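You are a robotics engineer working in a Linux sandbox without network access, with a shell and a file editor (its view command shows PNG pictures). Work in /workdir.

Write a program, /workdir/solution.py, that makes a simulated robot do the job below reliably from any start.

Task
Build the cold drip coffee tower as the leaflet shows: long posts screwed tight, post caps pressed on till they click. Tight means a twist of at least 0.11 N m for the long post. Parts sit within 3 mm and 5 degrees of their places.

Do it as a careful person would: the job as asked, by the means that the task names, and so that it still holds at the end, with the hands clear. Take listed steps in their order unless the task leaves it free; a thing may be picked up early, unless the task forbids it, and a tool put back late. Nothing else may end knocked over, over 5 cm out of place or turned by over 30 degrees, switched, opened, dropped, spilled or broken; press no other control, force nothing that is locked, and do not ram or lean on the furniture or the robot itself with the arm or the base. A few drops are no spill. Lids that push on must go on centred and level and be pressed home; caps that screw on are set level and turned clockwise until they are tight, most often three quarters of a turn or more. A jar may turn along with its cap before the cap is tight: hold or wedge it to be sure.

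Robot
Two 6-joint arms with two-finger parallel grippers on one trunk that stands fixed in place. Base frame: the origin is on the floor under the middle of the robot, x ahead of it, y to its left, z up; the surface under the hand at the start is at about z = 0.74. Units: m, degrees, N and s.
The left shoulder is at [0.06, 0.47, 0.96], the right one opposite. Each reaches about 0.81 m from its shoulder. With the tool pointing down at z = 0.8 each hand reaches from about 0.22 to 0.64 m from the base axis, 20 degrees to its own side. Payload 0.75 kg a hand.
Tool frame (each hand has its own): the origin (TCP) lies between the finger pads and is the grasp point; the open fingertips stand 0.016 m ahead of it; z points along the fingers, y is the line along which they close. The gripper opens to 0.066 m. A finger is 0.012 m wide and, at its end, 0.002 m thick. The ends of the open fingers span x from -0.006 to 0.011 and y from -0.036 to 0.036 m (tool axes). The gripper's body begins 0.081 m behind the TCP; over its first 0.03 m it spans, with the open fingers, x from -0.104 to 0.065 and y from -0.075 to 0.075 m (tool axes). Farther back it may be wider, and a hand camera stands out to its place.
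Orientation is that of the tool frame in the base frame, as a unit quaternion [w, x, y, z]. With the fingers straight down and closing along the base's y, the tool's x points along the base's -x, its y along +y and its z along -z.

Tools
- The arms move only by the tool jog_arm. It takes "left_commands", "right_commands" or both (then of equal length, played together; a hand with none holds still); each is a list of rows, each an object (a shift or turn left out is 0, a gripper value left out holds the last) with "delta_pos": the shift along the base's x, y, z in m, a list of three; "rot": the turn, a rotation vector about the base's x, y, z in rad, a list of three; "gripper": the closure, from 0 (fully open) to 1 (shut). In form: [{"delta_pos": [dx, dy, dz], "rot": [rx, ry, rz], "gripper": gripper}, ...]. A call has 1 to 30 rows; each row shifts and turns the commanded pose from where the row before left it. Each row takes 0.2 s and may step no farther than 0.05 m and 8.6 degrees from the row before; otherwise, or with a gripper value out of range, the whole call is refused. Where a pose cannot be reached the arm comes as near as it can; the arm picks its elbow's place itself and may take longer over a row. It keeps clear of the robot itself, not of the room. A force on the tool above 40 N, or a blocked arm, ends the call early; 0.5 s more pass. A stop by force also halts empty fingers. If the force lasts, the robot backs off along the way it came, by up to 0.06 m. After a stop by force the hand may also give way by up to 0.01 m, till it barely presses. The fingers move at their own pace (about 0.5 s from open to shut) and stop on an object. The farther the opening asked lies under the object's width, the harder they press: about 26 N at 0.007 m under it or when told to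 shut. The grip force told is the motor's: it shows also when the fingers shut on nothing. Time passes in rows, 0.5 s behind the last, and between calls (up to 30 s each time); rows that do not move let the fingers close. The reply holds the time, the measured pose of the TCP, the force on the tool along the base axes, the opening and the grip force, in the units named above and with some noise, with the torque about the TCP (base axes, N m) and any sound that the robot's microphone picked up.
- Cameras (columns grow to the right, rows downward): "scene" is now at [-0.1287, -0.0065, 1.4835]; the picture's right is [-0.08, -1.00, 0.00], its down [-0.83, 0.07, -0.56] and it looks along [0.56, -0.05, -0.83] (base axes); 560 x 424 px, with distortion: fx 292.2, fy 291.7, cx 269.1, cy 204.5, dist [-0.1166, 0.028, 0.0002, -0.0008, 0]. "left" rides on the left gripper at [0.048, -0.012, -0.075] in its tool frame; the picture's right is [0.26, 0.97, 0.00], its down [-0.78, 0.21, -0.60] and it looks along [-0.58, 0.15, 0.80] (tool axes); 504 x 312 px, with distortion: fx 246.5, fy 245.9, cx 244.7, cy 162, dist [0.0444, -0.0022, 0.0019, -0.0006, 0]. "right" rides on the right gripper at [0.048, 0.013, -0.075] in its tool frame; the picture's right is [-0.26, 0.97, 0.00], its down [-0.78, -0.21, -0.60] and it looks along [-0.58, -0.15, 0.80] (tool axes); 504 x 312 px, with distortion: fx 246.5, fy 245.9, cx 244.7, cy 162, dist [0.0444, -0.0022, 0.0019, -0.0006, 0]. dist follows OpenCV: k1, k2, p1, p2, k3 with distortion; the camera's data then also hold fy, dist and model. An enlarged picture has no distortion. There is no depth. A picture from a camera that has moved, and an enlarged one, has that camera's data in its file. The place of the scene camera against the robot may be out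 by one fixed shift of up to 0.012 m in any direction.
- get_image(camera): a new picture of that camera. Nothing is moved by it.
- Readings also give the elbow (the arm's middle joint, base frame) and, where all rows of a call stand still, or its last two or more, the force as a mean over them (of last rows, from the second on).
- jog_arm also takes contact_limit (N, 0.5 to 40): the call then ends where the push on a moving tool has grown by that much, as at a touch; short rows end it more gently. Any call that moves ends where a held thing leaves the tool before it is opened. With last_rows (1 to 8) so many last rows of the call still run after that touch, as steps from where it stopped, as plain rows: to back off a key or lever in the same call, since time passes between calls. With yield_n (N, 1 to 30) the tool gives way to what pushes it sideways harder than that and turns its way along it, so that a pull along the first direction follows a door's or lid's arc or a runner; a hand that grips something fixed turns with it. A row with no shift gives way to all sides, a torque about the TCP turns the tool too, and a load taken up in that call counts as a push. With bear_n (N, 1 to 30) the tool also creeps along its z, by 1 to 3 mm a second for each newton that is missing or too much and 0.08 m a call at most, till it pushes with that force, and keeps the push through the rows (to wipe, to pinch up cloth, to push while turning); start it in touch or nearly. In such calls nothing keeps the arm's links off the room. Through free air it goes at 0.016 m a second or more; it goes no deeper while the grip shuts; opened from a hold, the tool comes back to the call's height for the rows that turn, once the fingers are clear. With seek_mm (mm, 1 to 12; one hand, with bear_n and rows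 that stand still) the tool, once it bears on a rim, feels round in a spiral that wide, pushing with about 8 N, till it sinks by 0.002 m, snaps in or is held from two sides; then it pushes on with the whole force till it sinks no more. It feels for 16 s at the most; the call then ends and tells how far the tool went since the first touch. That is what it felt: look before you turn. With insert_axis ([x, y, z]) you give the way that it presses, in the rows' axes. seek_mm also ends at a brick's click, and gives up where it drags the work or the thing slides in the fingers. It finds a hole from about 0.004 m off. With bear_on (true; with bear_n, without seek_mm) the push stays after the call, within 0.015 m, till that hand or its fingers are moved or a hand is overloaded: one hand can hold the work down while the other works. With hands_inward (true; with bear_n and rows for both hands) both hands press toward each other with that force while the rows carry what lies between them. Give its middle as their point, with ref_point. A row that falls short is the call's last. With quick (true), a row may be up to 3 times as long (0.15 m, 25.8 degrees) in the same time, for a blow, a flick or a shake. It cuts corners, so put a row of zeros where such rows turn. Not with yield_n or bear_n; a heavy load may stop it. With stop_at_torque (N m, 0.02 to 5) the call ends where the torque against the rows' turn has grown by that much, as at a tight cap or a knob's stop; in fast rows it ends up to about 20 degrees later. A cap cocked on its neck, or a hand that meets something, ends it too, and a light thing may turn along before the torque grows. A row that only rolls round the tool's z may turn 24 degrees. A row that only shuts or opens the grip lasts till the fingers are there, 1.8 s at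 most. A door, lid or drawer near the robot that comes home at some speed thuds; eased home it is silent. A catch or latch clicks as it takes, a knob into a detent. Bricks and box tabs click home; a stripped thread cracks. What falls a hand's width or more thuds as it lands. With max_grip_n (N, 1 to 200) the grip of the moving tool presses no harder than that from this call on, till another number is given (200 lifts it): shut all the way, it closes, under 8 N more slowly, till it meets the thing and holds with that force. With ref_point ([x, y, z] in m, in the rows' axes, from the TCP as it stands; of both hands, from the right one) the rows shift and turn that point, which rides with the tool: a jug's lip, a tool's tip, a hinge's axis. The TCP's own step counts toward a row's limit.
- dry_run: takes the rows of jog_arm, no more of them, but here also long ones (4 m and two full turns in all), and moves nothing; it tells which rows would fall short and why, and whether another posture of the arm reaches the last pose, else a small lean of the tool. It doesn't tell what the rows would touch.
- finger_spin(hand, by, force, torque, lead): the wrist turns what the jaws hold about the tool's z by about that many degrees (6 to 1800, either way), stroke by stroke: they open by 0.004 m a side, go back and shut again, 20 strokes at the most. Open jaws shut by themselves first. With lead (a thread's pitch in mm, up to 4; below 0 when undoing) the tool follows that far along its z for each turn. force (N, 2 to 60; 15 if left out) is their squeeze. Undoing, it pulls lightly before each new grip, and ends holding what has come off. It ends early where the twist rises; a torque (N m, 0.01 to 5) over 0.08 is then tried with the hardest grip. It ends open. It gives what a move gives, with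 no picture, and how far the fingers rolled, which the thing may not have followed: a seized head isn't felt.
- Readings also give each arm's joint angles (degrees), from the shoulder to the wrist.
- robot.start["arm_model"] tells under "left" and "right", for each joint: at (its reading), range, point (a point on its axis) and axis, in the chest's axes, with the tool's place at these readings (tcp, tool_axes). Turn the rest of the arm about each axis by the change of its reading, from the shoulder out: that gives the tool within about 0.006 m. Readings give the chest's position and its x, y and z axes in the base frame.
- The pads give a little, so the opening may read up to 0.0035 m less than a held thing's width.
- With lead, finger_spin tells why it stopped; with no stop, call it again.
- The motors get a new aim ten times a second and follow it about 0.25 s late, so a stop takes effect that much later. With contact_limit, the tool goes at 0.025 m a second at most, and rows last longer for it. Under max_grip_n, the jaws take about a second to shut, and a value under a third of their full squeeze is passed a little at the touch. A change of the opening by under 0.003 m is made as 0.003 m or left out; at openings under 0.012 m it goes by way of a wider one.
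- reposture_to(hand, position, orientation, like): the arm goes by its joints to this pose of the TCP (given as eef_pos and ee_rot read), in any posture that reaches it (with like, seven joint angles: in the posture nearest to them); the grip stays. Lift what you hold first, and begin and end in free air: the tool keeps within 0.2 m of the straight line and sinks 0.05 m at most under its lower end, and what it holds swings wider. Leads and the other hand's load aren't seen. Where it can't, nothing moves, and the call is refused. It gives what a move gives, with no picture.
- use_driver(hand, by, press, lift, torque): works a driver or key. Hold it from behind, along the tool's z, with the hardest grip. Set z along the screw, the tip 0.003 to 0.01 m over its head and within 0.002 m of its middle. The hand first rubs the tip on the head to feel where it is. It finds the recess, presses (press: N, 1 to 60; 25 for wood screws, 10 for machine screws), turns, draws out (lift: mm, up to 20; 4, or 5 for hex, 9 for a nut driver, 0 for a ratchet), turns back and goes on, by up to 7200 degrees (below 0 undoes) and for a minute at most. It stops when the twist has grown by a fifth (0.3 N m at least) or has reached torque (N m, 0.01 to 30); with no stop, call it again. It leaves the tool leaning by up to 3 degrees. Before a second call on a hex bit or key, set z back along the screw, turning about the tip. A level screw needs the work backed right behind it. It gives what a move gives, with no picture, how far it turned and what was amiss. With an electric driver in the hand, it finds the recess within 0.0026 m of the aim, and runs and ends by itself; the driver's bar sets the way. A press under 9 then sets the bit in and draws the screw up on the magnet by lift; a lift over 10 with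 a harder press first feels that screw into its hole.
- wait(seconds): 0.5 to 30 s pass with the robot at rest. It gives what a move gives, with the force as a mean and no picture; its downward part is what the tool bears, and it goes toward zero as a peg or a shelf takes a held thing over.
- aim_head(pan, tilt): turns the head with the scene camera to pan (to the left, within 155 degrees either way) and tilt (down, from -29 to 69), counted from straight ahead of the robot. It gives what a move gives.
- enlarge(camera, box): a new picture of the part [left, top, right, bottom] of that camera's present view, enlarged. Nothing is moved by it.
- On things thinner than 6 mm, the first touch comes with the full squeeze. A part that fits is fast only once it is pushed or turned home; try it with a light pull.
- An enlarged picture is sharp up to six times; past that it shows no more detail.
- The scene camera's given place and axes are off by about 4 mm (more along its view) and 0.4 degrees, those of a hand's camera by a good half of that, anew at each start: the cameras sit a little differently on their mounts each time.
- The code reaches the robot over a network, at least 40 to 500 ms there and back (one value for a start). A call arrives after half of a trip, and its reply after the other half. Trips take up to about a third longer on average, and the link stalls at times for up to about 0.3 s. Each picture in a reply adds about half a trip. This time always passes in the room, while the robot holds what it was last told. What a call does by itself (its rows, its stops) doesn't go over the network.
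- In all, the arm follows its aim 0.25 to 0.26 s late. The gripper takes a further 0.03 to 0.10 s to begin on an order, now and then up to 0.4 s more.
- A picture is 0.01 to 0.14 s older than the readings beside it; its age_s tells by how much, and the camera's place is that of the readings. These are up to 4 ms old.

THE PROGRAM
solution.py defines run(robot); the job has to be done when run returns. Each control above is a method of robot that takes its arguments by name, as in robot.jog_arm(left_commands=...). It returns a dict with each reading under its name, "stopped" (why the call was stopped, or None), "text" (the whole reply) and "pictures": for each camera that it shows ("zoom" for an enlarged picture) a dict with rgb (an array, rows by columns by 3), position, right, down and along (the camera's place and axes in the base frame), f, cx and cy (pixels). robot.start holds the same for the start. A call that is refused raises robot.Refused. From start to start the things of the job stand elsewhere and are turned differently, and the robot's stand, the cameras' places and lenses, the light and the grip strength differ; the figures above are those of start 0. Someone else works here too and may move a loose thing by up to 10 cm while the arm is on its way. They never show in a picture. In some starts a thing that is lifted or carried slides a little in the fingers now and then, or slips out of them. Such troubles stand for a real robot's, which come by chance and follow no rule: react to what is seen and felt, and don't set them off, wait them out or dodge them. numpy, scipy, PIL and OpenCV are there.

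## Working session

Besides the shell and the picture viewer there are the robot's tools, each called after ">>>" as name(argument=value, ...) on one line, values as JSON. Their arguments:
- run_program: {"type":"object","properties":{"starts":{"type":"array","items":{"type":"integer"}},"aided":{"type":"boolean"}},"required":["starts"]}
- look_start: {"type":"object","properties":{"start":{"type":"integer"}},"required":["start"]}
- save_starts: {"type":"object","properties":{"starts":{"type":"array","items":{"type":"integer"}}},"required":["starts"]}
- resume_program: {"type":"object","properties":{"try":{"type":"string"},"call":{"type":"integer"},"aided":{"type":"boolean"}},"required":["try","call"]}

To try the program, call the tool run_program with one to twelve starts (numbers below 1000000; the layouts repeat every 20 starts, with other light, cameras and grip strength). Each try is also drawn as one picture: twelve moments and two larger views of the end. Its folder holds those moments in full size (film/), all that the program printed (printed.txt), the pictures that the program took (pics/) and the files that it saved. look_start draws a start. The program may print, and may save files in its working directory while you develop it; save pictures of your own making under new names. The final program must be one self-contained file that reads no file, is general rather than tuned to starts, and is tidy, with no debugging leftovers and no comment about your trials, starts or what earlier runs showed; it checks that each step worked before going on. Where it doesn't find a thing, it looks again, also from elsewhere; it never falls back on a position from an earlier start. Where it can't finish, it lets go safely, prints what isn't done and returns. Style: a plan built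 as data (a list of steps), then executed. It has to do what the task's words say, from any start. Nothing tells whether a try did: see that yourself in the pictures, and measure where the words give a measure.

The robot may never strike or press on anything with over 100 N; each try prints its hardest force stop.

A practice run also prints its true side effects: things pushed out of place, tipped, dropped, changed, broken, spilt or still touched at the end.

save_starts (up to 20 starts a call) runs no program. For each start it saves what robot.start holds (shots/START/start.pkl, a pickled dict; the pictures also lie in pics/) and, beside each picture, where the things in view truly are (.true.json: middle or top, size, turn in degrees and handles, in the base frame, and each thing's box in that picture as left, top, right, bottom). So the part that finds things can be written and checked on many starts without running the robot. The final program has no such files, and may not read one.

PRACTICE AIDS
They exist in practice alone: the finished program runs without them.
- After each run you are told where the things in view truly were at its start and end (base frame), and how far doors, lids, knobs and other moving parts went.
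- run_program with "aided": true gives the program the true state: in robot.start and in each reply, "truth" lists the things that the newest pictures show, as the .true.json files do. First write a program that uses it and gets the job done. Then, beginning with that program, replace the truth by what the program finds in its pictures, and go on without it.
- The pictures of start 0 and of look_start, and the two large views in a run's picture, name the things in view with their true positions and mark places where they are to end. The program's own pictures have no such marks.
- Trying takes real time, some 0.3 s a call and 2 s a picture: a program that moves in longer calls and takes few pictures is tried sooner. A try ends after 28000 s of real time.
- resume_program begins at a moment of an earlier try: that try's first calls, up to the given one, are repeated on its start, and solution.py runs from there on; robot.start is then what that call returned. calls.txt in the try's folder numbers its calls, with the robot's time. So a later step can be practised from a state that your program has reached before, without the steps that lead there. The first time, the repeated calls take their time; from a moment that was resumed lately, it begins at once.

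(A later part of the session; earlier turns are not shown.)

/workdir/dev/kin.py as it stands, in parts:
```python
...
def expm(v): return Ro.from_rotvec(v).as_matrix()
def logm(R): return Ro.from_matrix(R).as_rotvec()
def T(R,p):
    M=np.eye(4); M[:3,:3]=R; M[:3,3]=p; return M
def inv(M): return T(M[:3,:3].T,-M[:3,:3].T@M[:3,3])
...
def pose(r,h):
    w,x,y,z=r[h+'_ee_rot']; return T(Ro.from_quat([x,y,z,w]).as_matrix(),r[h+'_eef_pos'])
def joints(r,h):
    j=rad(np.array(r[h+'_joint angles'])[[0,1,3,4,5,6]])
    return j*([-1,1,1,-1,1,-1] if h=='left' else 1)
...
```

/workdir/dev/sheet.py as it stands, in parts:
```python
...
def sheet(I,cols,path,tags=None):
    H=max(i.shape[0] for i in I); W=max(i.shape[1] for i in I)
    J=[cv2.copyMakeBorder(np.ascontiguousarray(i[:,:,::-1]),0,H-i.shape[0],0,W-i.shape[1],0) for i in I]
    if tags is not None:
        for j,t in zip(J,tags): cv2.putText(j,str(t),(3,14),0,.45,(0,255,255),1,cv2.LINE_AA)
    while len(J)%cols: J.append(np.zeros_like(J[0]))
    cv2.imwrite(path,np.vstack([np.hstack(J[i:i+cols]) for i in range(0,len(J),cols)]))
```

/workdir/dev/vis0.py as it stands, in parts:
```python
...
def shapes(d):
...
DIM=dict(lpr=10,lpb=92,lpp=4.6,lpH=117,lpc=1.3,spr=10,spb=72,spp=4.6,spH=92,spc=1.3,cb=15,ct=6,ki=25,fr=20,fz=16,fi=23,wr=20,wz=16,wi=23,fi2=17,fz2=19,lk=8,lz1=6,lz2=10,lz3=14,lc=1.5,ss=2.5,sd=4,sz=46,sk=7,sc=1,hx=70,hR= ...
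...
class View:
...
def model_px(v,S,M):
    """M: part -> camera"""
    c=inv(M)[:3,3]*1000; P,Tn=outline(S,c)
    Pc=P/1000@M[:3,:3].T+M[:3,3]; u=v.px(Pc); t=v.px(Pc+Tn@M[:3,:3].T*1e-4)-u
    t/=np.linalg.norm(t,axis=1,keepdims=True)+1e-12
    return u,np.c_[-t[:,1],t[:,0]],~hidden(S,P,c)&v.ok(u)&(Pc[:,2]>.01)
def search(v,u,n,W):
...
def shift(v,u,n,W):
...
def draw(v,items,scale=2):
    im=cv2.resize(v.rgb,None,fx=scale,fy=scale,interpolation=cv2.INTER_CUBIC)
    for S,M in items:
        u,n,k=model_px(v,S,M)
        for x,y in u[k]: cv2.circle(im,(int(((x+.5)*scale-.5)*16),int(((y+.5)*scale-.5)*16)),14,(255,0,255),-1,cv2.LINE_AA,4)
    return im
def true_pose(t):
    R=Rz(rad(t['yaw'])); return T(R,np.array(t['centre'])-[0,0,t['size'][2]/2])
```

View /workdir/pics/a.png

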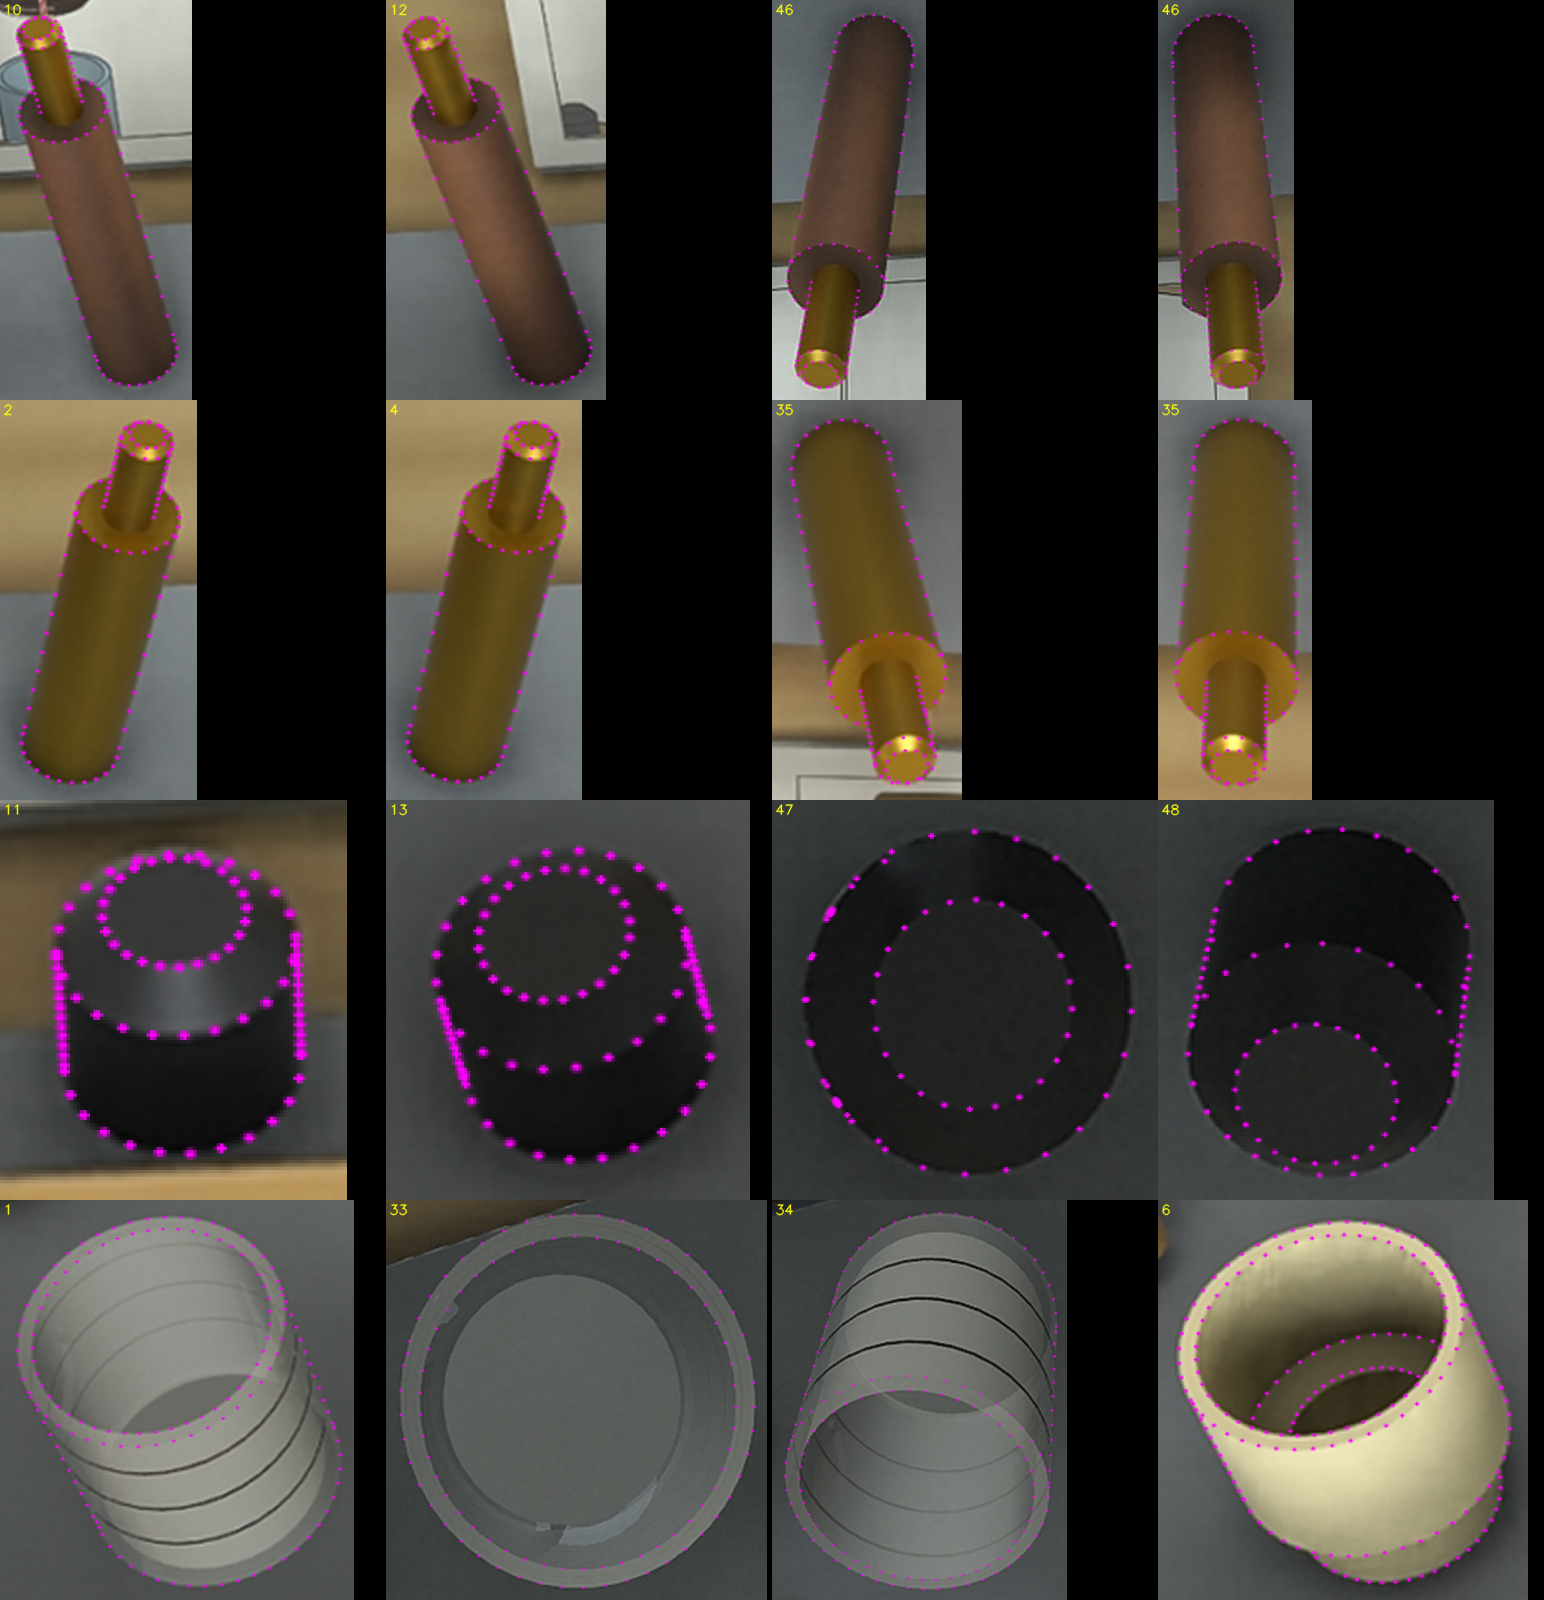

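View /workdir/pics/b.png

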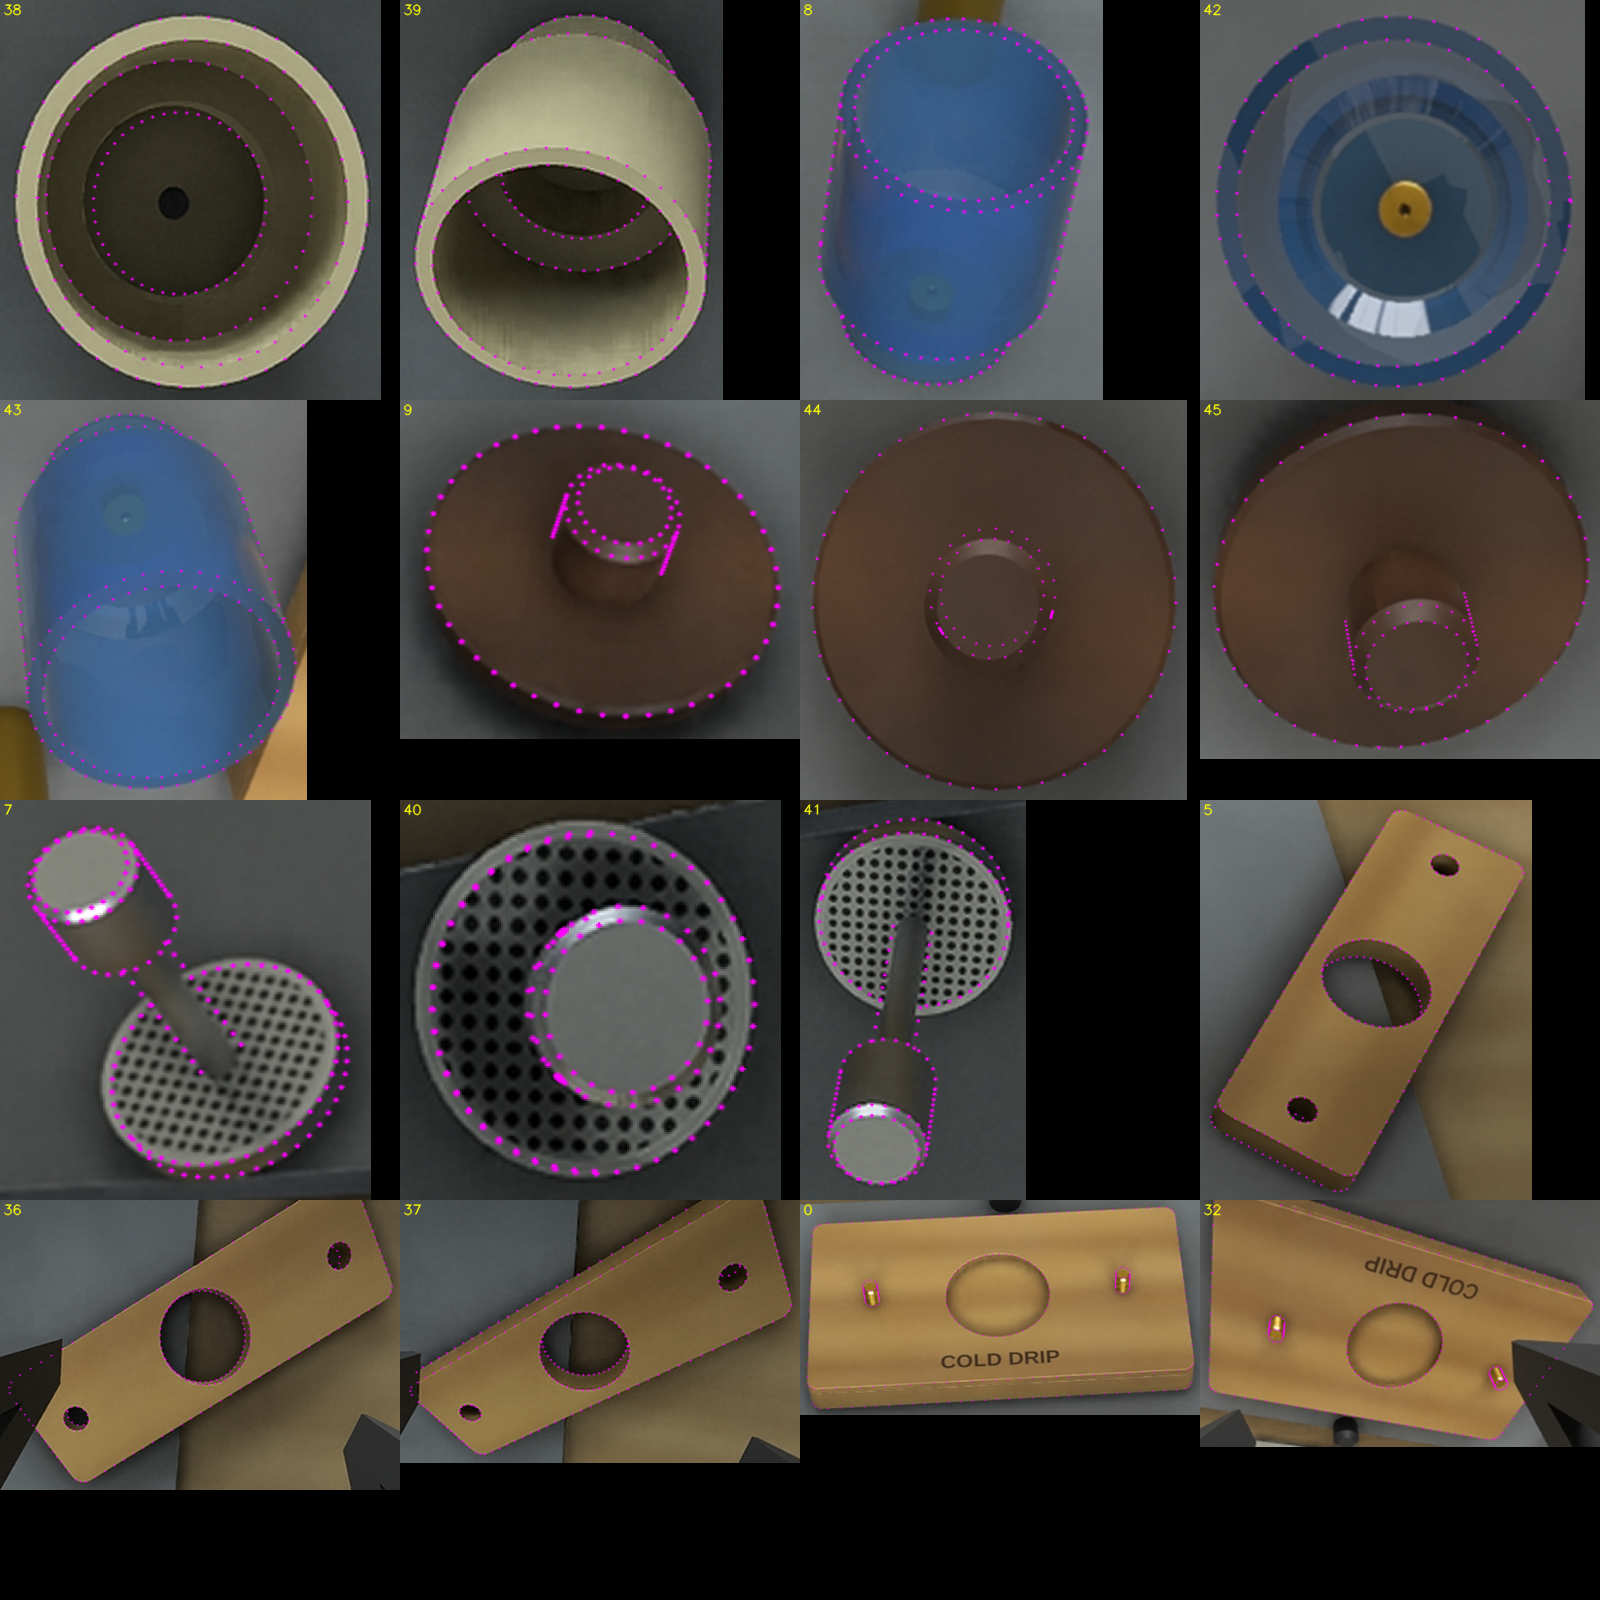

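```bash
cd /workdir; cat >> dev/vis0.py <<'E'
DIM.update(lpb=90,lpp=5,lpc=1.5,spb=70,spp=5,spc=1.5,fr=19.75,fz=20,fi2=17,fz2=23,wr=19.75,wz=20,lk=8.7,lz1=9,lz2=10.5,ss=3,hR=20.75,hr=5.5,bt=20,bc=6)
E
cat > dev/cal.py <<'E'
import sys; sys.path.insert(0,'dev')
from vis0 import *; from sheet import sheet
SS=shapes(DIM)
def fmask(v,h):
    m=np.zeros(v.rgb.shape[:2],np.uint8)
    polys=[[(0,74),(162,73),(163,107),(35,313),(0,313)],[(328,116),(314,148),(352,313),(504,313),(504,183)]]
    for p in polys:
        p=np.array(p)
        if h=='right': p=np.c_[490-p[:,0]+0*p[:,1],p[:,1]]; p[:,0]=np.where(p[:,0]>480,504,np.where(p[:,0]<0,0,p[:,0]))
        cv2.fillPoly(m,[p.astype(np.int32)],1)
    return m>0
def fit(v,items,C,Ws):
    for W in Ws:
        obs=[]
        for S,M in items:
            u,n,ok=model_px(v,S,inv(C)@M); off,w=search(v,u,n,W); w=w*ok/(1+(off/(W*.35))**2); obs.append((u+n*off[:,None],n,np.sqrt(w)))
        f=lambda x: C@T(expm(x[:3]/100),x[3:]/1000)
        def res(x): return np.concatenate([((model_px(v,S,inv(f(x))@M)[0]-o)*n).sum(1)*w for (S,M),(o,n,w) in zip(items,obs)]+[x/[5,5,5,20,20,20]])
        x=np.zeros(6); r=res(x); J=np.array([(res(x+e*1e-3)-r)/1e-3 for e in np.eye(6)]).T; C=f(-np.linalg.lstsq(J,r,rcond=None)[0])
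    return C,np.sqrt((r**2).sum()/sum((w**2).sum() for _,_,w in obs)),J.T@J
out={}
for st in (0,1):
    d=pickle.load(open(f'runs/004_start{st}/data.pkl','rb')); TR=d['start']['truth']; ims=[]; out[st]=[]
    base=[(SS[t['name']],true_pose(t)) for t in TR if 'base' in t['name']]
    for i,p in enumerate(d['pics']):
        v=View(p); h=p['cam']; v.mask=fmask(v,h); C=v.T.copy()
        u,n,ok=model_px(v,base[0][0],inv(C)@base[0][1]); s=shift(v,u[ok],n[ok],40); c=np.r_[(u[ok].mean(0)-v.c)/v.f,1]; c2=c+np.r_[s/v.f,0]
        C=C@inv(T(expm(np.cross(c,c2)/c.dot(c)),[0,0,0]))
        C,e,H=fit(v,base,C,(8,8,6,5,4,3,2,2,1.5))
        E=inv(v.T)@C; tcp=pose(p['r'],h); tt=C@inv(v.T)@tcp
        print(st,i,h,'rms %.2f'%e,'q',np.round(deg(joints(p['r'],h))),'rot(base)',np.round(deg(logm(C[:3,:3]@v.T[:3,:3].T)),2),'tcp',np.round((tt-tcp)[:3,3]*1000,1))
        out[st].append(dict(h=h,C=C,Cr=v.T,r=p['r'],H=H,e=e)); ims.append(draw(v,[(S,inv(C)@M) for S,M in base],1))
    if st==1: sheet(ims[::3][:12],3,'pics/a.png')
pickle.dump(out,open('dev/cal.pkl','wb'))
E
time python dev/cal.py
```

```text
0 0 left rms 0.26 q [-59.  41.  48.  -1.  92.  -8.] rot(base) [-1.22 -0.51 -0.03] tcp [ 1.5 -8.  -3. ]
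0 1 left rms 0.45 q [-49.  30.  77.  -8.  66.  42.] rot(base) [-0.45 -0.26  0.49] tcp [ 1.5 -8.6  1.3]
0 2 left rms 0.27 q [-59.  31.  66.  -1.  83.  -3.] rot(base) [-1.05 -0.48  0.06] tcp [ 1.7 -9.1 -2.3]
0 3 left rms 0.31 q [-49.  21.  93.  -9.  55.  30.] rot(base) [-0.86 -1.11  0.18] tcp [ 1.2 -8.6 -0.9]
0 4 left rms 0.30 q [-57.  33.  70.  -1.  78.  25.] rot(base) [-0.98 -0.71 -0.07] tcp [ 0.3 -9.7 -2.6]
0 5 left rms 0.38 q [-51.  33.  68.  -2.  79.  31.] rot(base) [-0.5  -1.29  0.49] tcp [ -1.  -10.6  -2. ]
0 6 left rms 0.30 q [-57.  32.  68.  -1.  81.   6.] rot(base) [-0.98 -0.45  0.  ] tcp [ 1.7 -9.5 -2.2]
0 7 left rms 0.25 q [-60.  36.  57.  -1.  87.  -6.] rot(base) [-1.22 -0.51  0.05] tcp [ 1.6 -8.7 -2.8]
0 8 left rms 0.32 q [-53.  36.  59.  -1.  87.  35.] rot(base) [-0.88 -1.43  0.18] tcp [ -1.4 -10.2  -3.7]
0 9 left rms 0.30 q [-60.  35.  70.  -1.  76.  -0.] rot(base) [-1.14 -0.73  0.18] tcp [ 0.3 -9.2 -3.1]
0 10 left rms 0.37 q [-58.  48.  44.  -1.  89. -12.] rot(base) [-1.2  -1.45 -0.12] tcp [-1.2 -7.8 -4.2]
0 11 left rms 0.27 q [-63.  36.  67.   4.  72. -32.] rot(base) [-1.59 -0.51 -0.14] tcp [ 0.8 -6.9 -2.3]
0 12 left rms 0.27 q [-62.  41.  52.   0.  87. -38.] rot(base) [-1.81 -0.45 -0.1 ] tcp [ 1.  -5.1 -3. ]
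0 13 left rms 0.28 q [-57.  17.  97.  -1.  51.   0.] rot(base) [-0.89 -0.45  0.18] tcp [ 0.9 -9.7  1.4]
0 14 left rms 0.39 q [-52.  43.  53.  -1.  86.  46.] rot(base) [-1.85 -0.75 -0.27] tcp [-0.1 -3.  -1.2]
0 15 left rms 0.27 q [-58.  31.  76.   2.  63. -11.] rot(base) [-1.19 -0.74 -0.  ] tcp [ 1.  -8.3 -1.5]
0 16 left rms 0.29 q [-58.  39.  56.  -0.  85. -13.] rot(base) [-1.28 -0.44  0.03] tcp [ 1.8 -7.7 -2.8]
0 17 left rms 0.29 q [-67.  38.  63.   9.  74. -54.] rot(base) [-1.95 -0.31 -0.46] tcp [-0.  -4.8 -1.4]
0 18 left rms 0.30 q [-50.  32.  69.  -1.  80.  42.] rot(base) [-0.81 -1.54  0.21] tcp [-1.3 -9.9 -3.6]
0 19 left rms 0.26 q [-38.  18.  95. -18.  62.  68.] rot(base) [-0.43 -1.76  0.6 ] tcp [-0.3 -8.  -2.1]
0 20 left rms 0.24 q [-55.  32.  68.  -1.  80.  12.] rot(base) [-1.06 -0.71 -0.01] tcp [ 1.4 -8.9 -2.9]
0 21 left rms 0.29 q [-51.  10. 112.  -8.  38.  17.] rot(base) [-0.87 -0.82  0.14] tcp [ 1.5 -7.7  1.5]
0 22 right rms 0.28 q [56. 29. 68.  1. 84. -2.] rot(base) [0.54 2.17 0.22] tcp [ 1.7 -2.7  0.1]
0 23 right rms 0.28 q [ 69.  27.  79. -11.  64.  46.] rot(base) [-0.    2.32 -0.43] tcp [ 2.2 -5.5 -0.6]
0 24 right rms 0.32 q [ 51.  31.  67.   1.  82. -33.] rot(base) [ 0.85  1.44 -0.05] tcp [ 0.  -1.7 -1.2]
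0 25 right rms 0.29 q [60. 18. 93. -3. 55. 14.] rot(base) [ 0.1   2.22 -0.72] tcp [ 2.5 -3.5  0.2]
0 26 right rms 0.31 q [60. 43. 46.  0. 91. 34.] rot(base) [0.89 2.82 0.39] tcp [ 3.5 -5.4  0.9]
0 27 right rms 0.29 q [ 66.  21.  94. -13.  49.  37.] rot(base) [-0.19  2.   -1.01] tcp [ 2.7 -4.9 -1.6]
0 28 right rms 0.27 q [ 50.  34.  60.   1.  88. -54.] rot(base) [1.16 1.56 0.15] tcp [ 0.3 -1.9 -1.3]
0 29 right rms 0.27 q [ 62.  15. 102.  -5.  46.  15.] rot(base) [ 0.01  1.93 -0.98] tcp [ 2.3 -4.2 -0.5]
0 30 right rms 0.28 q [57. 40. 53.  1. 86. 12.] rot(base) [0.51 2.32 0.22] tcp [ 2.4 -2.9  0.2]
0 31 right rms 0.33 q [ 55.  21.  90.   4.  57. -12.] rot(base) [ 0.15  2.44 -0.67] tcp [ 3.5 -1.9  1.9]
0 32 right rms 0.29 q [ 48.  28.  68.   1.  85. -60.] rot(base) [ 1.17  1.45 -0.1 ] tcp [-0.7 -1.6 -0.6]
0 33 right rms 0.28 q [56. 33. 68.  1. 74.  1.] rot(base) [0.5  2.09 0.01] tcp [ 2.  -3.1  0.1]
0 34 right rms 0.31 q [ 51.  35.  66.   1.  80. -46.] rot(base) [ 0.87  1.46 -0.15] tcp [-0.2 -1.5 -0.7]
0 35 right rms 0.33 q [63. 39. 58. -4. 77. 37.] rot(base) [ 0.12  2.48 -0.06] tcp [ 2.5 -3.7 -0.4]
0 36 right rms 0.30 q [58. 38. 62.  1. 81.  2.] rot(base) [ 0.46  2.45 -0.06] tcp [ 2.3 -2.7  0.8]
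0 37 right rms 0.28 q [ 54.  16.  93.   4.  62. -18.] rot(base) [ 0.48  2.17 -0.39] tcp [ 2.6 -2.5  1.3]
0 38 right rms 0.32 q [ 50.  35.  62.   2.  85. -34.] rot(base) [0.85 1.68 0.01] tcp [ 0.5 -1.7 -0.5]
0 39 right rms 0.28 q [63. 16. 97. -8. 57. 36.] rot(base) [-0.11  2.36 -0.94] tcp [ 1.6 -3.8  0.2]
0 40 right rms 0.28 q [59. 40. 58.  0. 83. 31.] rot(base) [0.64 2.64 0.05] tcp [ 2.7 -3.8  0.4]
0 41 right rms 0.28 q [56. 34. 68.  1. 76. -2.] rot(base) [ 0.54  2.18 -0.09] tcp [ 2.1 -3.  -0.1]
0 42 right rms 0.30 q [ 46.  28.  71.   1.  84. -56.] rot(base) [ 1.21  1.59 -0.09] tcp [-0.  -1.7 -0.7]
0 43 right rms 0.28 q [ 41.  26.  77.   7.  78. -69.] rot(base) [ 1.48  1.47 -0.21] tcp [ 0.8 -1.5 -0.5]
1 0 left rms 0.28 q [-54.  44.  44.  -1.  93.   6.] rot(base) [-1.31  1.33 -3.45] tcp [-2.1 -1.6  2.7]
1 1 left rms 0.27 q [-56.  31.  69.  -0.  75.  -3.] rot(base) [-0.92  1.04 -3.1 ] tcp [-3.  -2.4  3.6]
1 2 left rms 0.28 q [-54.  41.  49.  -1.  90.  27.] rot(base) [-1.31  1.13 -3.33] tcp [-3.  -1.   2.6]
1 3 left rms 0.29 q [-64.  34.  73.  10.  63. -44.] rot(base) [-0.18  0.78 -2.82] tcp [-4.1 -2.3  1.9]
1 4 left rms 0.31 q [-57.  53.  34.  -0.  94.   0.] rot(base) [-1.19  1.42 -3.49] tcp [-2.5 -1.6  3.1]
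1 5 left rms 0.31 q [-49.  32.  76.  -7.  63.  27.] rot(base) [-1.13  0.39 -2.77] tcp [-2.3 -0.7  3.6]
1 6 left rms 0.44 q [-47.  54.  31.  -1.  97.  54.] rot(base) [-1.23 -0.52 -2.51] tcp [-8.2 -1.2  1.5]
1 7 left rms 0.33 q [-49.  22.  89.  -9.  56.  32.] rot(base) [-0.95  0.18 -2.51] tcp [-2.6 -0.7  4.3]
1 8 left rms 0.36 q [-50.  39.  54.  -1.  87.  27.] rot(base) [-1.04  0.5  -2.94] tcp [-5.2 -2.4  2.5]
1 9 left rms 0.36 q [-51.  37.  56.  -1.  88.  24.] rot(base) [-1.01  0.74 -2.93] tcp [-4.6 -2.8  3. ]
1 10 left rms 0.31 q [-58.  42.  54.  -1.  84.  -0.] rot(base) [-1.18  1.3  -3.13] tcp [-3.  -2.2  3.2]
1 11 left rms 0.30 q [-46.  44.  52.  -4.  83.  52.] rot(base) [-1.56  0.81 -3.06] tcp [-2.  -0.2  2.3]
1 12 left rms 0.27 q [-48.  44.  44.  -1.  93.  59.] rot(base) [-1.7   0.54 -3.23] tcp [-3.9  0.7  1.3]
1 13 left rms 0.31 q [-46.  36.  61.  -7.  80.  50.] rot(base) [-1.64  0.09 -2.89] tcp [-3.6 -0.3  2. ]
1 14 left rms 0.28 q [-57.  47.  43.  -1.  90.  -3.] rot(base) [-1.16  1.44 -3.38] tcp [-2.7 -1.9  3.3]
1 15 left rms 0.30 q [-37.  24.  86. -17.  64.  66.] rot(base) [-1.67 -0.29 -2.53] tcp [-0.9  0.4  3. ]
1 16 left rms 0.30 q [-53.  42.  51.  -1.  88.  12.] rot(base) [-1.29  1.39 -3.3 ] tcp [-2.2 -1.6  3.1]
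1 17 left rms 0.32 q [-49.  16. 103.  -8.  42.  16.] rot(base) [-0.28 -0.14 -2.24] tcp [-2.7 -0.5  4.9]
1 18 left rms 0.36 q [-52.  44.  47.  -1.  90.  26.] rot(base) [-1.29  1.01 -3.12] tcp [-3.3 -1.4  2.3]
1 19 left rms 0.29 q [-55.  18.  98.  -1.  46.   0.] rot(base) [-0.38  0.02 -2.44] tcp [-3.5 -1.   3.6]
1 20 left rms 0.29 q [-53.  47.  42.  -1.  92.   6.] rot(base) [-1.4   1.   -3.46] tcp [-3.1 -1.3  2.1]
1 21 left rms 0.28 q [-59.  28.  80.   4.  61. -22.] rot(base) [-0.55  0.68 -2.8 ] tcp [-3.7 -1.7  2.6]
1 22 right rms 0.25 q [ 44.  31.  63.   1.  87. -61.] rot(base) [ 0.39 -0.73  1.3 ] tcp [-4.4  3.2 -3.5]
1 23 right rms 0.26 q [53. 36. 63.  1. 76.  0.] rot(base) [0.57 0.08 1.33] tcp [-0.1  4.8 -2.1]
1 24 right rms 0.25 q [ 47.  39.  60.   2.  83. -46.] rot(base) [ 0.58 -0.41  1.43] tcp [-2.6  3.7 -3.6]
1 25 right rms 0.27 q [59. 42. 52. -4. 80. 37.] rot(base) [ 0.59 -0.06  1.3 ] tcp [ 0.1  4.8 -1.7]
1 26 right rms 0.28 q [54. 42. 56.  1. 84.  2.] rot(base) [0.64 0.15 1.18] tcp [-0.6  4.8 -2.4]
1 27 right rms 0.27 q [ 50.  20.  88.   5.  63. -18.] rot(base) [0.33 0.01 1.12] tcp [-0.5  5.5 -0.8]
1 28 right rms 0.23 q [ 47.  39.  54.   1.  88. -34.] rot(base) [ 0.66 -0.52  1.43] tcp [-3.   3.6 -3.9]
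1 29 right rms 0.27 q [58. 19. 93. -7. 58. 34.] rot(base) [ 0.25 -0.05  1.01] tcp [-0.4  6.7 -0.8]
1 30 right rms 0.26 q [55. 44. 50.  1. 86. 30.] rot(base) [0.83 0.08 1.26] tcp [ 0.5  4.1 -2.5]
1 31 right rms 0.28 q [52. 37. 62.  1. 78. -2.] rot(base) [0.58 0.1  1.27] tcp [-0.1  4.8 -2.2]
1 32 right rms 0.24 q [ 42.  32.  64.   1.  87. -56.] rot(base) [ 0.52 -0.56  1.44] tcp [-3.3  3.2 -3.5]
1 33 right rms 0.26 q [ 38.  30.  70.   7.  80. -69.] rot(base) [ 0.52 -0.6   1.4 ] tcp [-2.9  2.9 -3.5]
1 34 right rms 0.29 q [ 46.  33.  62.   1.  87. -50.] rot(base) [ 0.51 -0.44  1.32] tcp [-3.2  3.7 -3.5]
1 35 right rms 0.29 q [ 41.  28.  75.   8.  76. -64.] rot(base) [ 0.54 -0.55  1.4 ] tcp [-2.9  3.2 -3.2]
1 36 right rms 0.24 q [ 46.  40.  50.   1.  92. -59.] rot(base) [ 0.55 -0.46  1.29] tcp [-3.3  3.2 -3.9]
1 37 right rms 0.32 q [ 41.  29.  73.   5.  79. -65.] rot(base) [ 0.56 -0.6   1.19] tcp [-3.3  3.2 -3.2]
1 38 right rms 0.25 q [54. 39. 54.  1. 88. 18.] rot(base) [0.62 0.15 1.2 ] tcp [ 0.6  4.8 -2.1]
1 39 right rms 0.31 q [ 41.  25.  83.   8.  68. -50.] rot(base) [ 0.55 -0.2   1.31] tcp [-1.1  3.6 -2.9]
1 40 right rms 0.26 q [52. 40. 48.  1. 92.  8.] rot(base) [0.65 0.04 1.2 ] tcp [ 0.1  4.6 -2.7]
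1 41 right rms 0.29 q [ 45.  29.  69.   2.  84. -47.] rot(base) [0.59 0.09 1.28] tcp [-0.8  3.4 -3.1]
1 42 right rms 0.27 q [51. 41. 54.  1. 85. -4.] rot(base) [0.63 0.04 1.24] tcp [-0.7  4.6 -2.7]
1 43 right rms 0.22 q [ 62.  48.  42. -10.  85.  67.] rot(base) [ 0.71 -0.02  1.48] tcp [ 0.4  3.3 -1.3]
real	0m14.588s
user	0m13.235s
sys	0m1.229s
```

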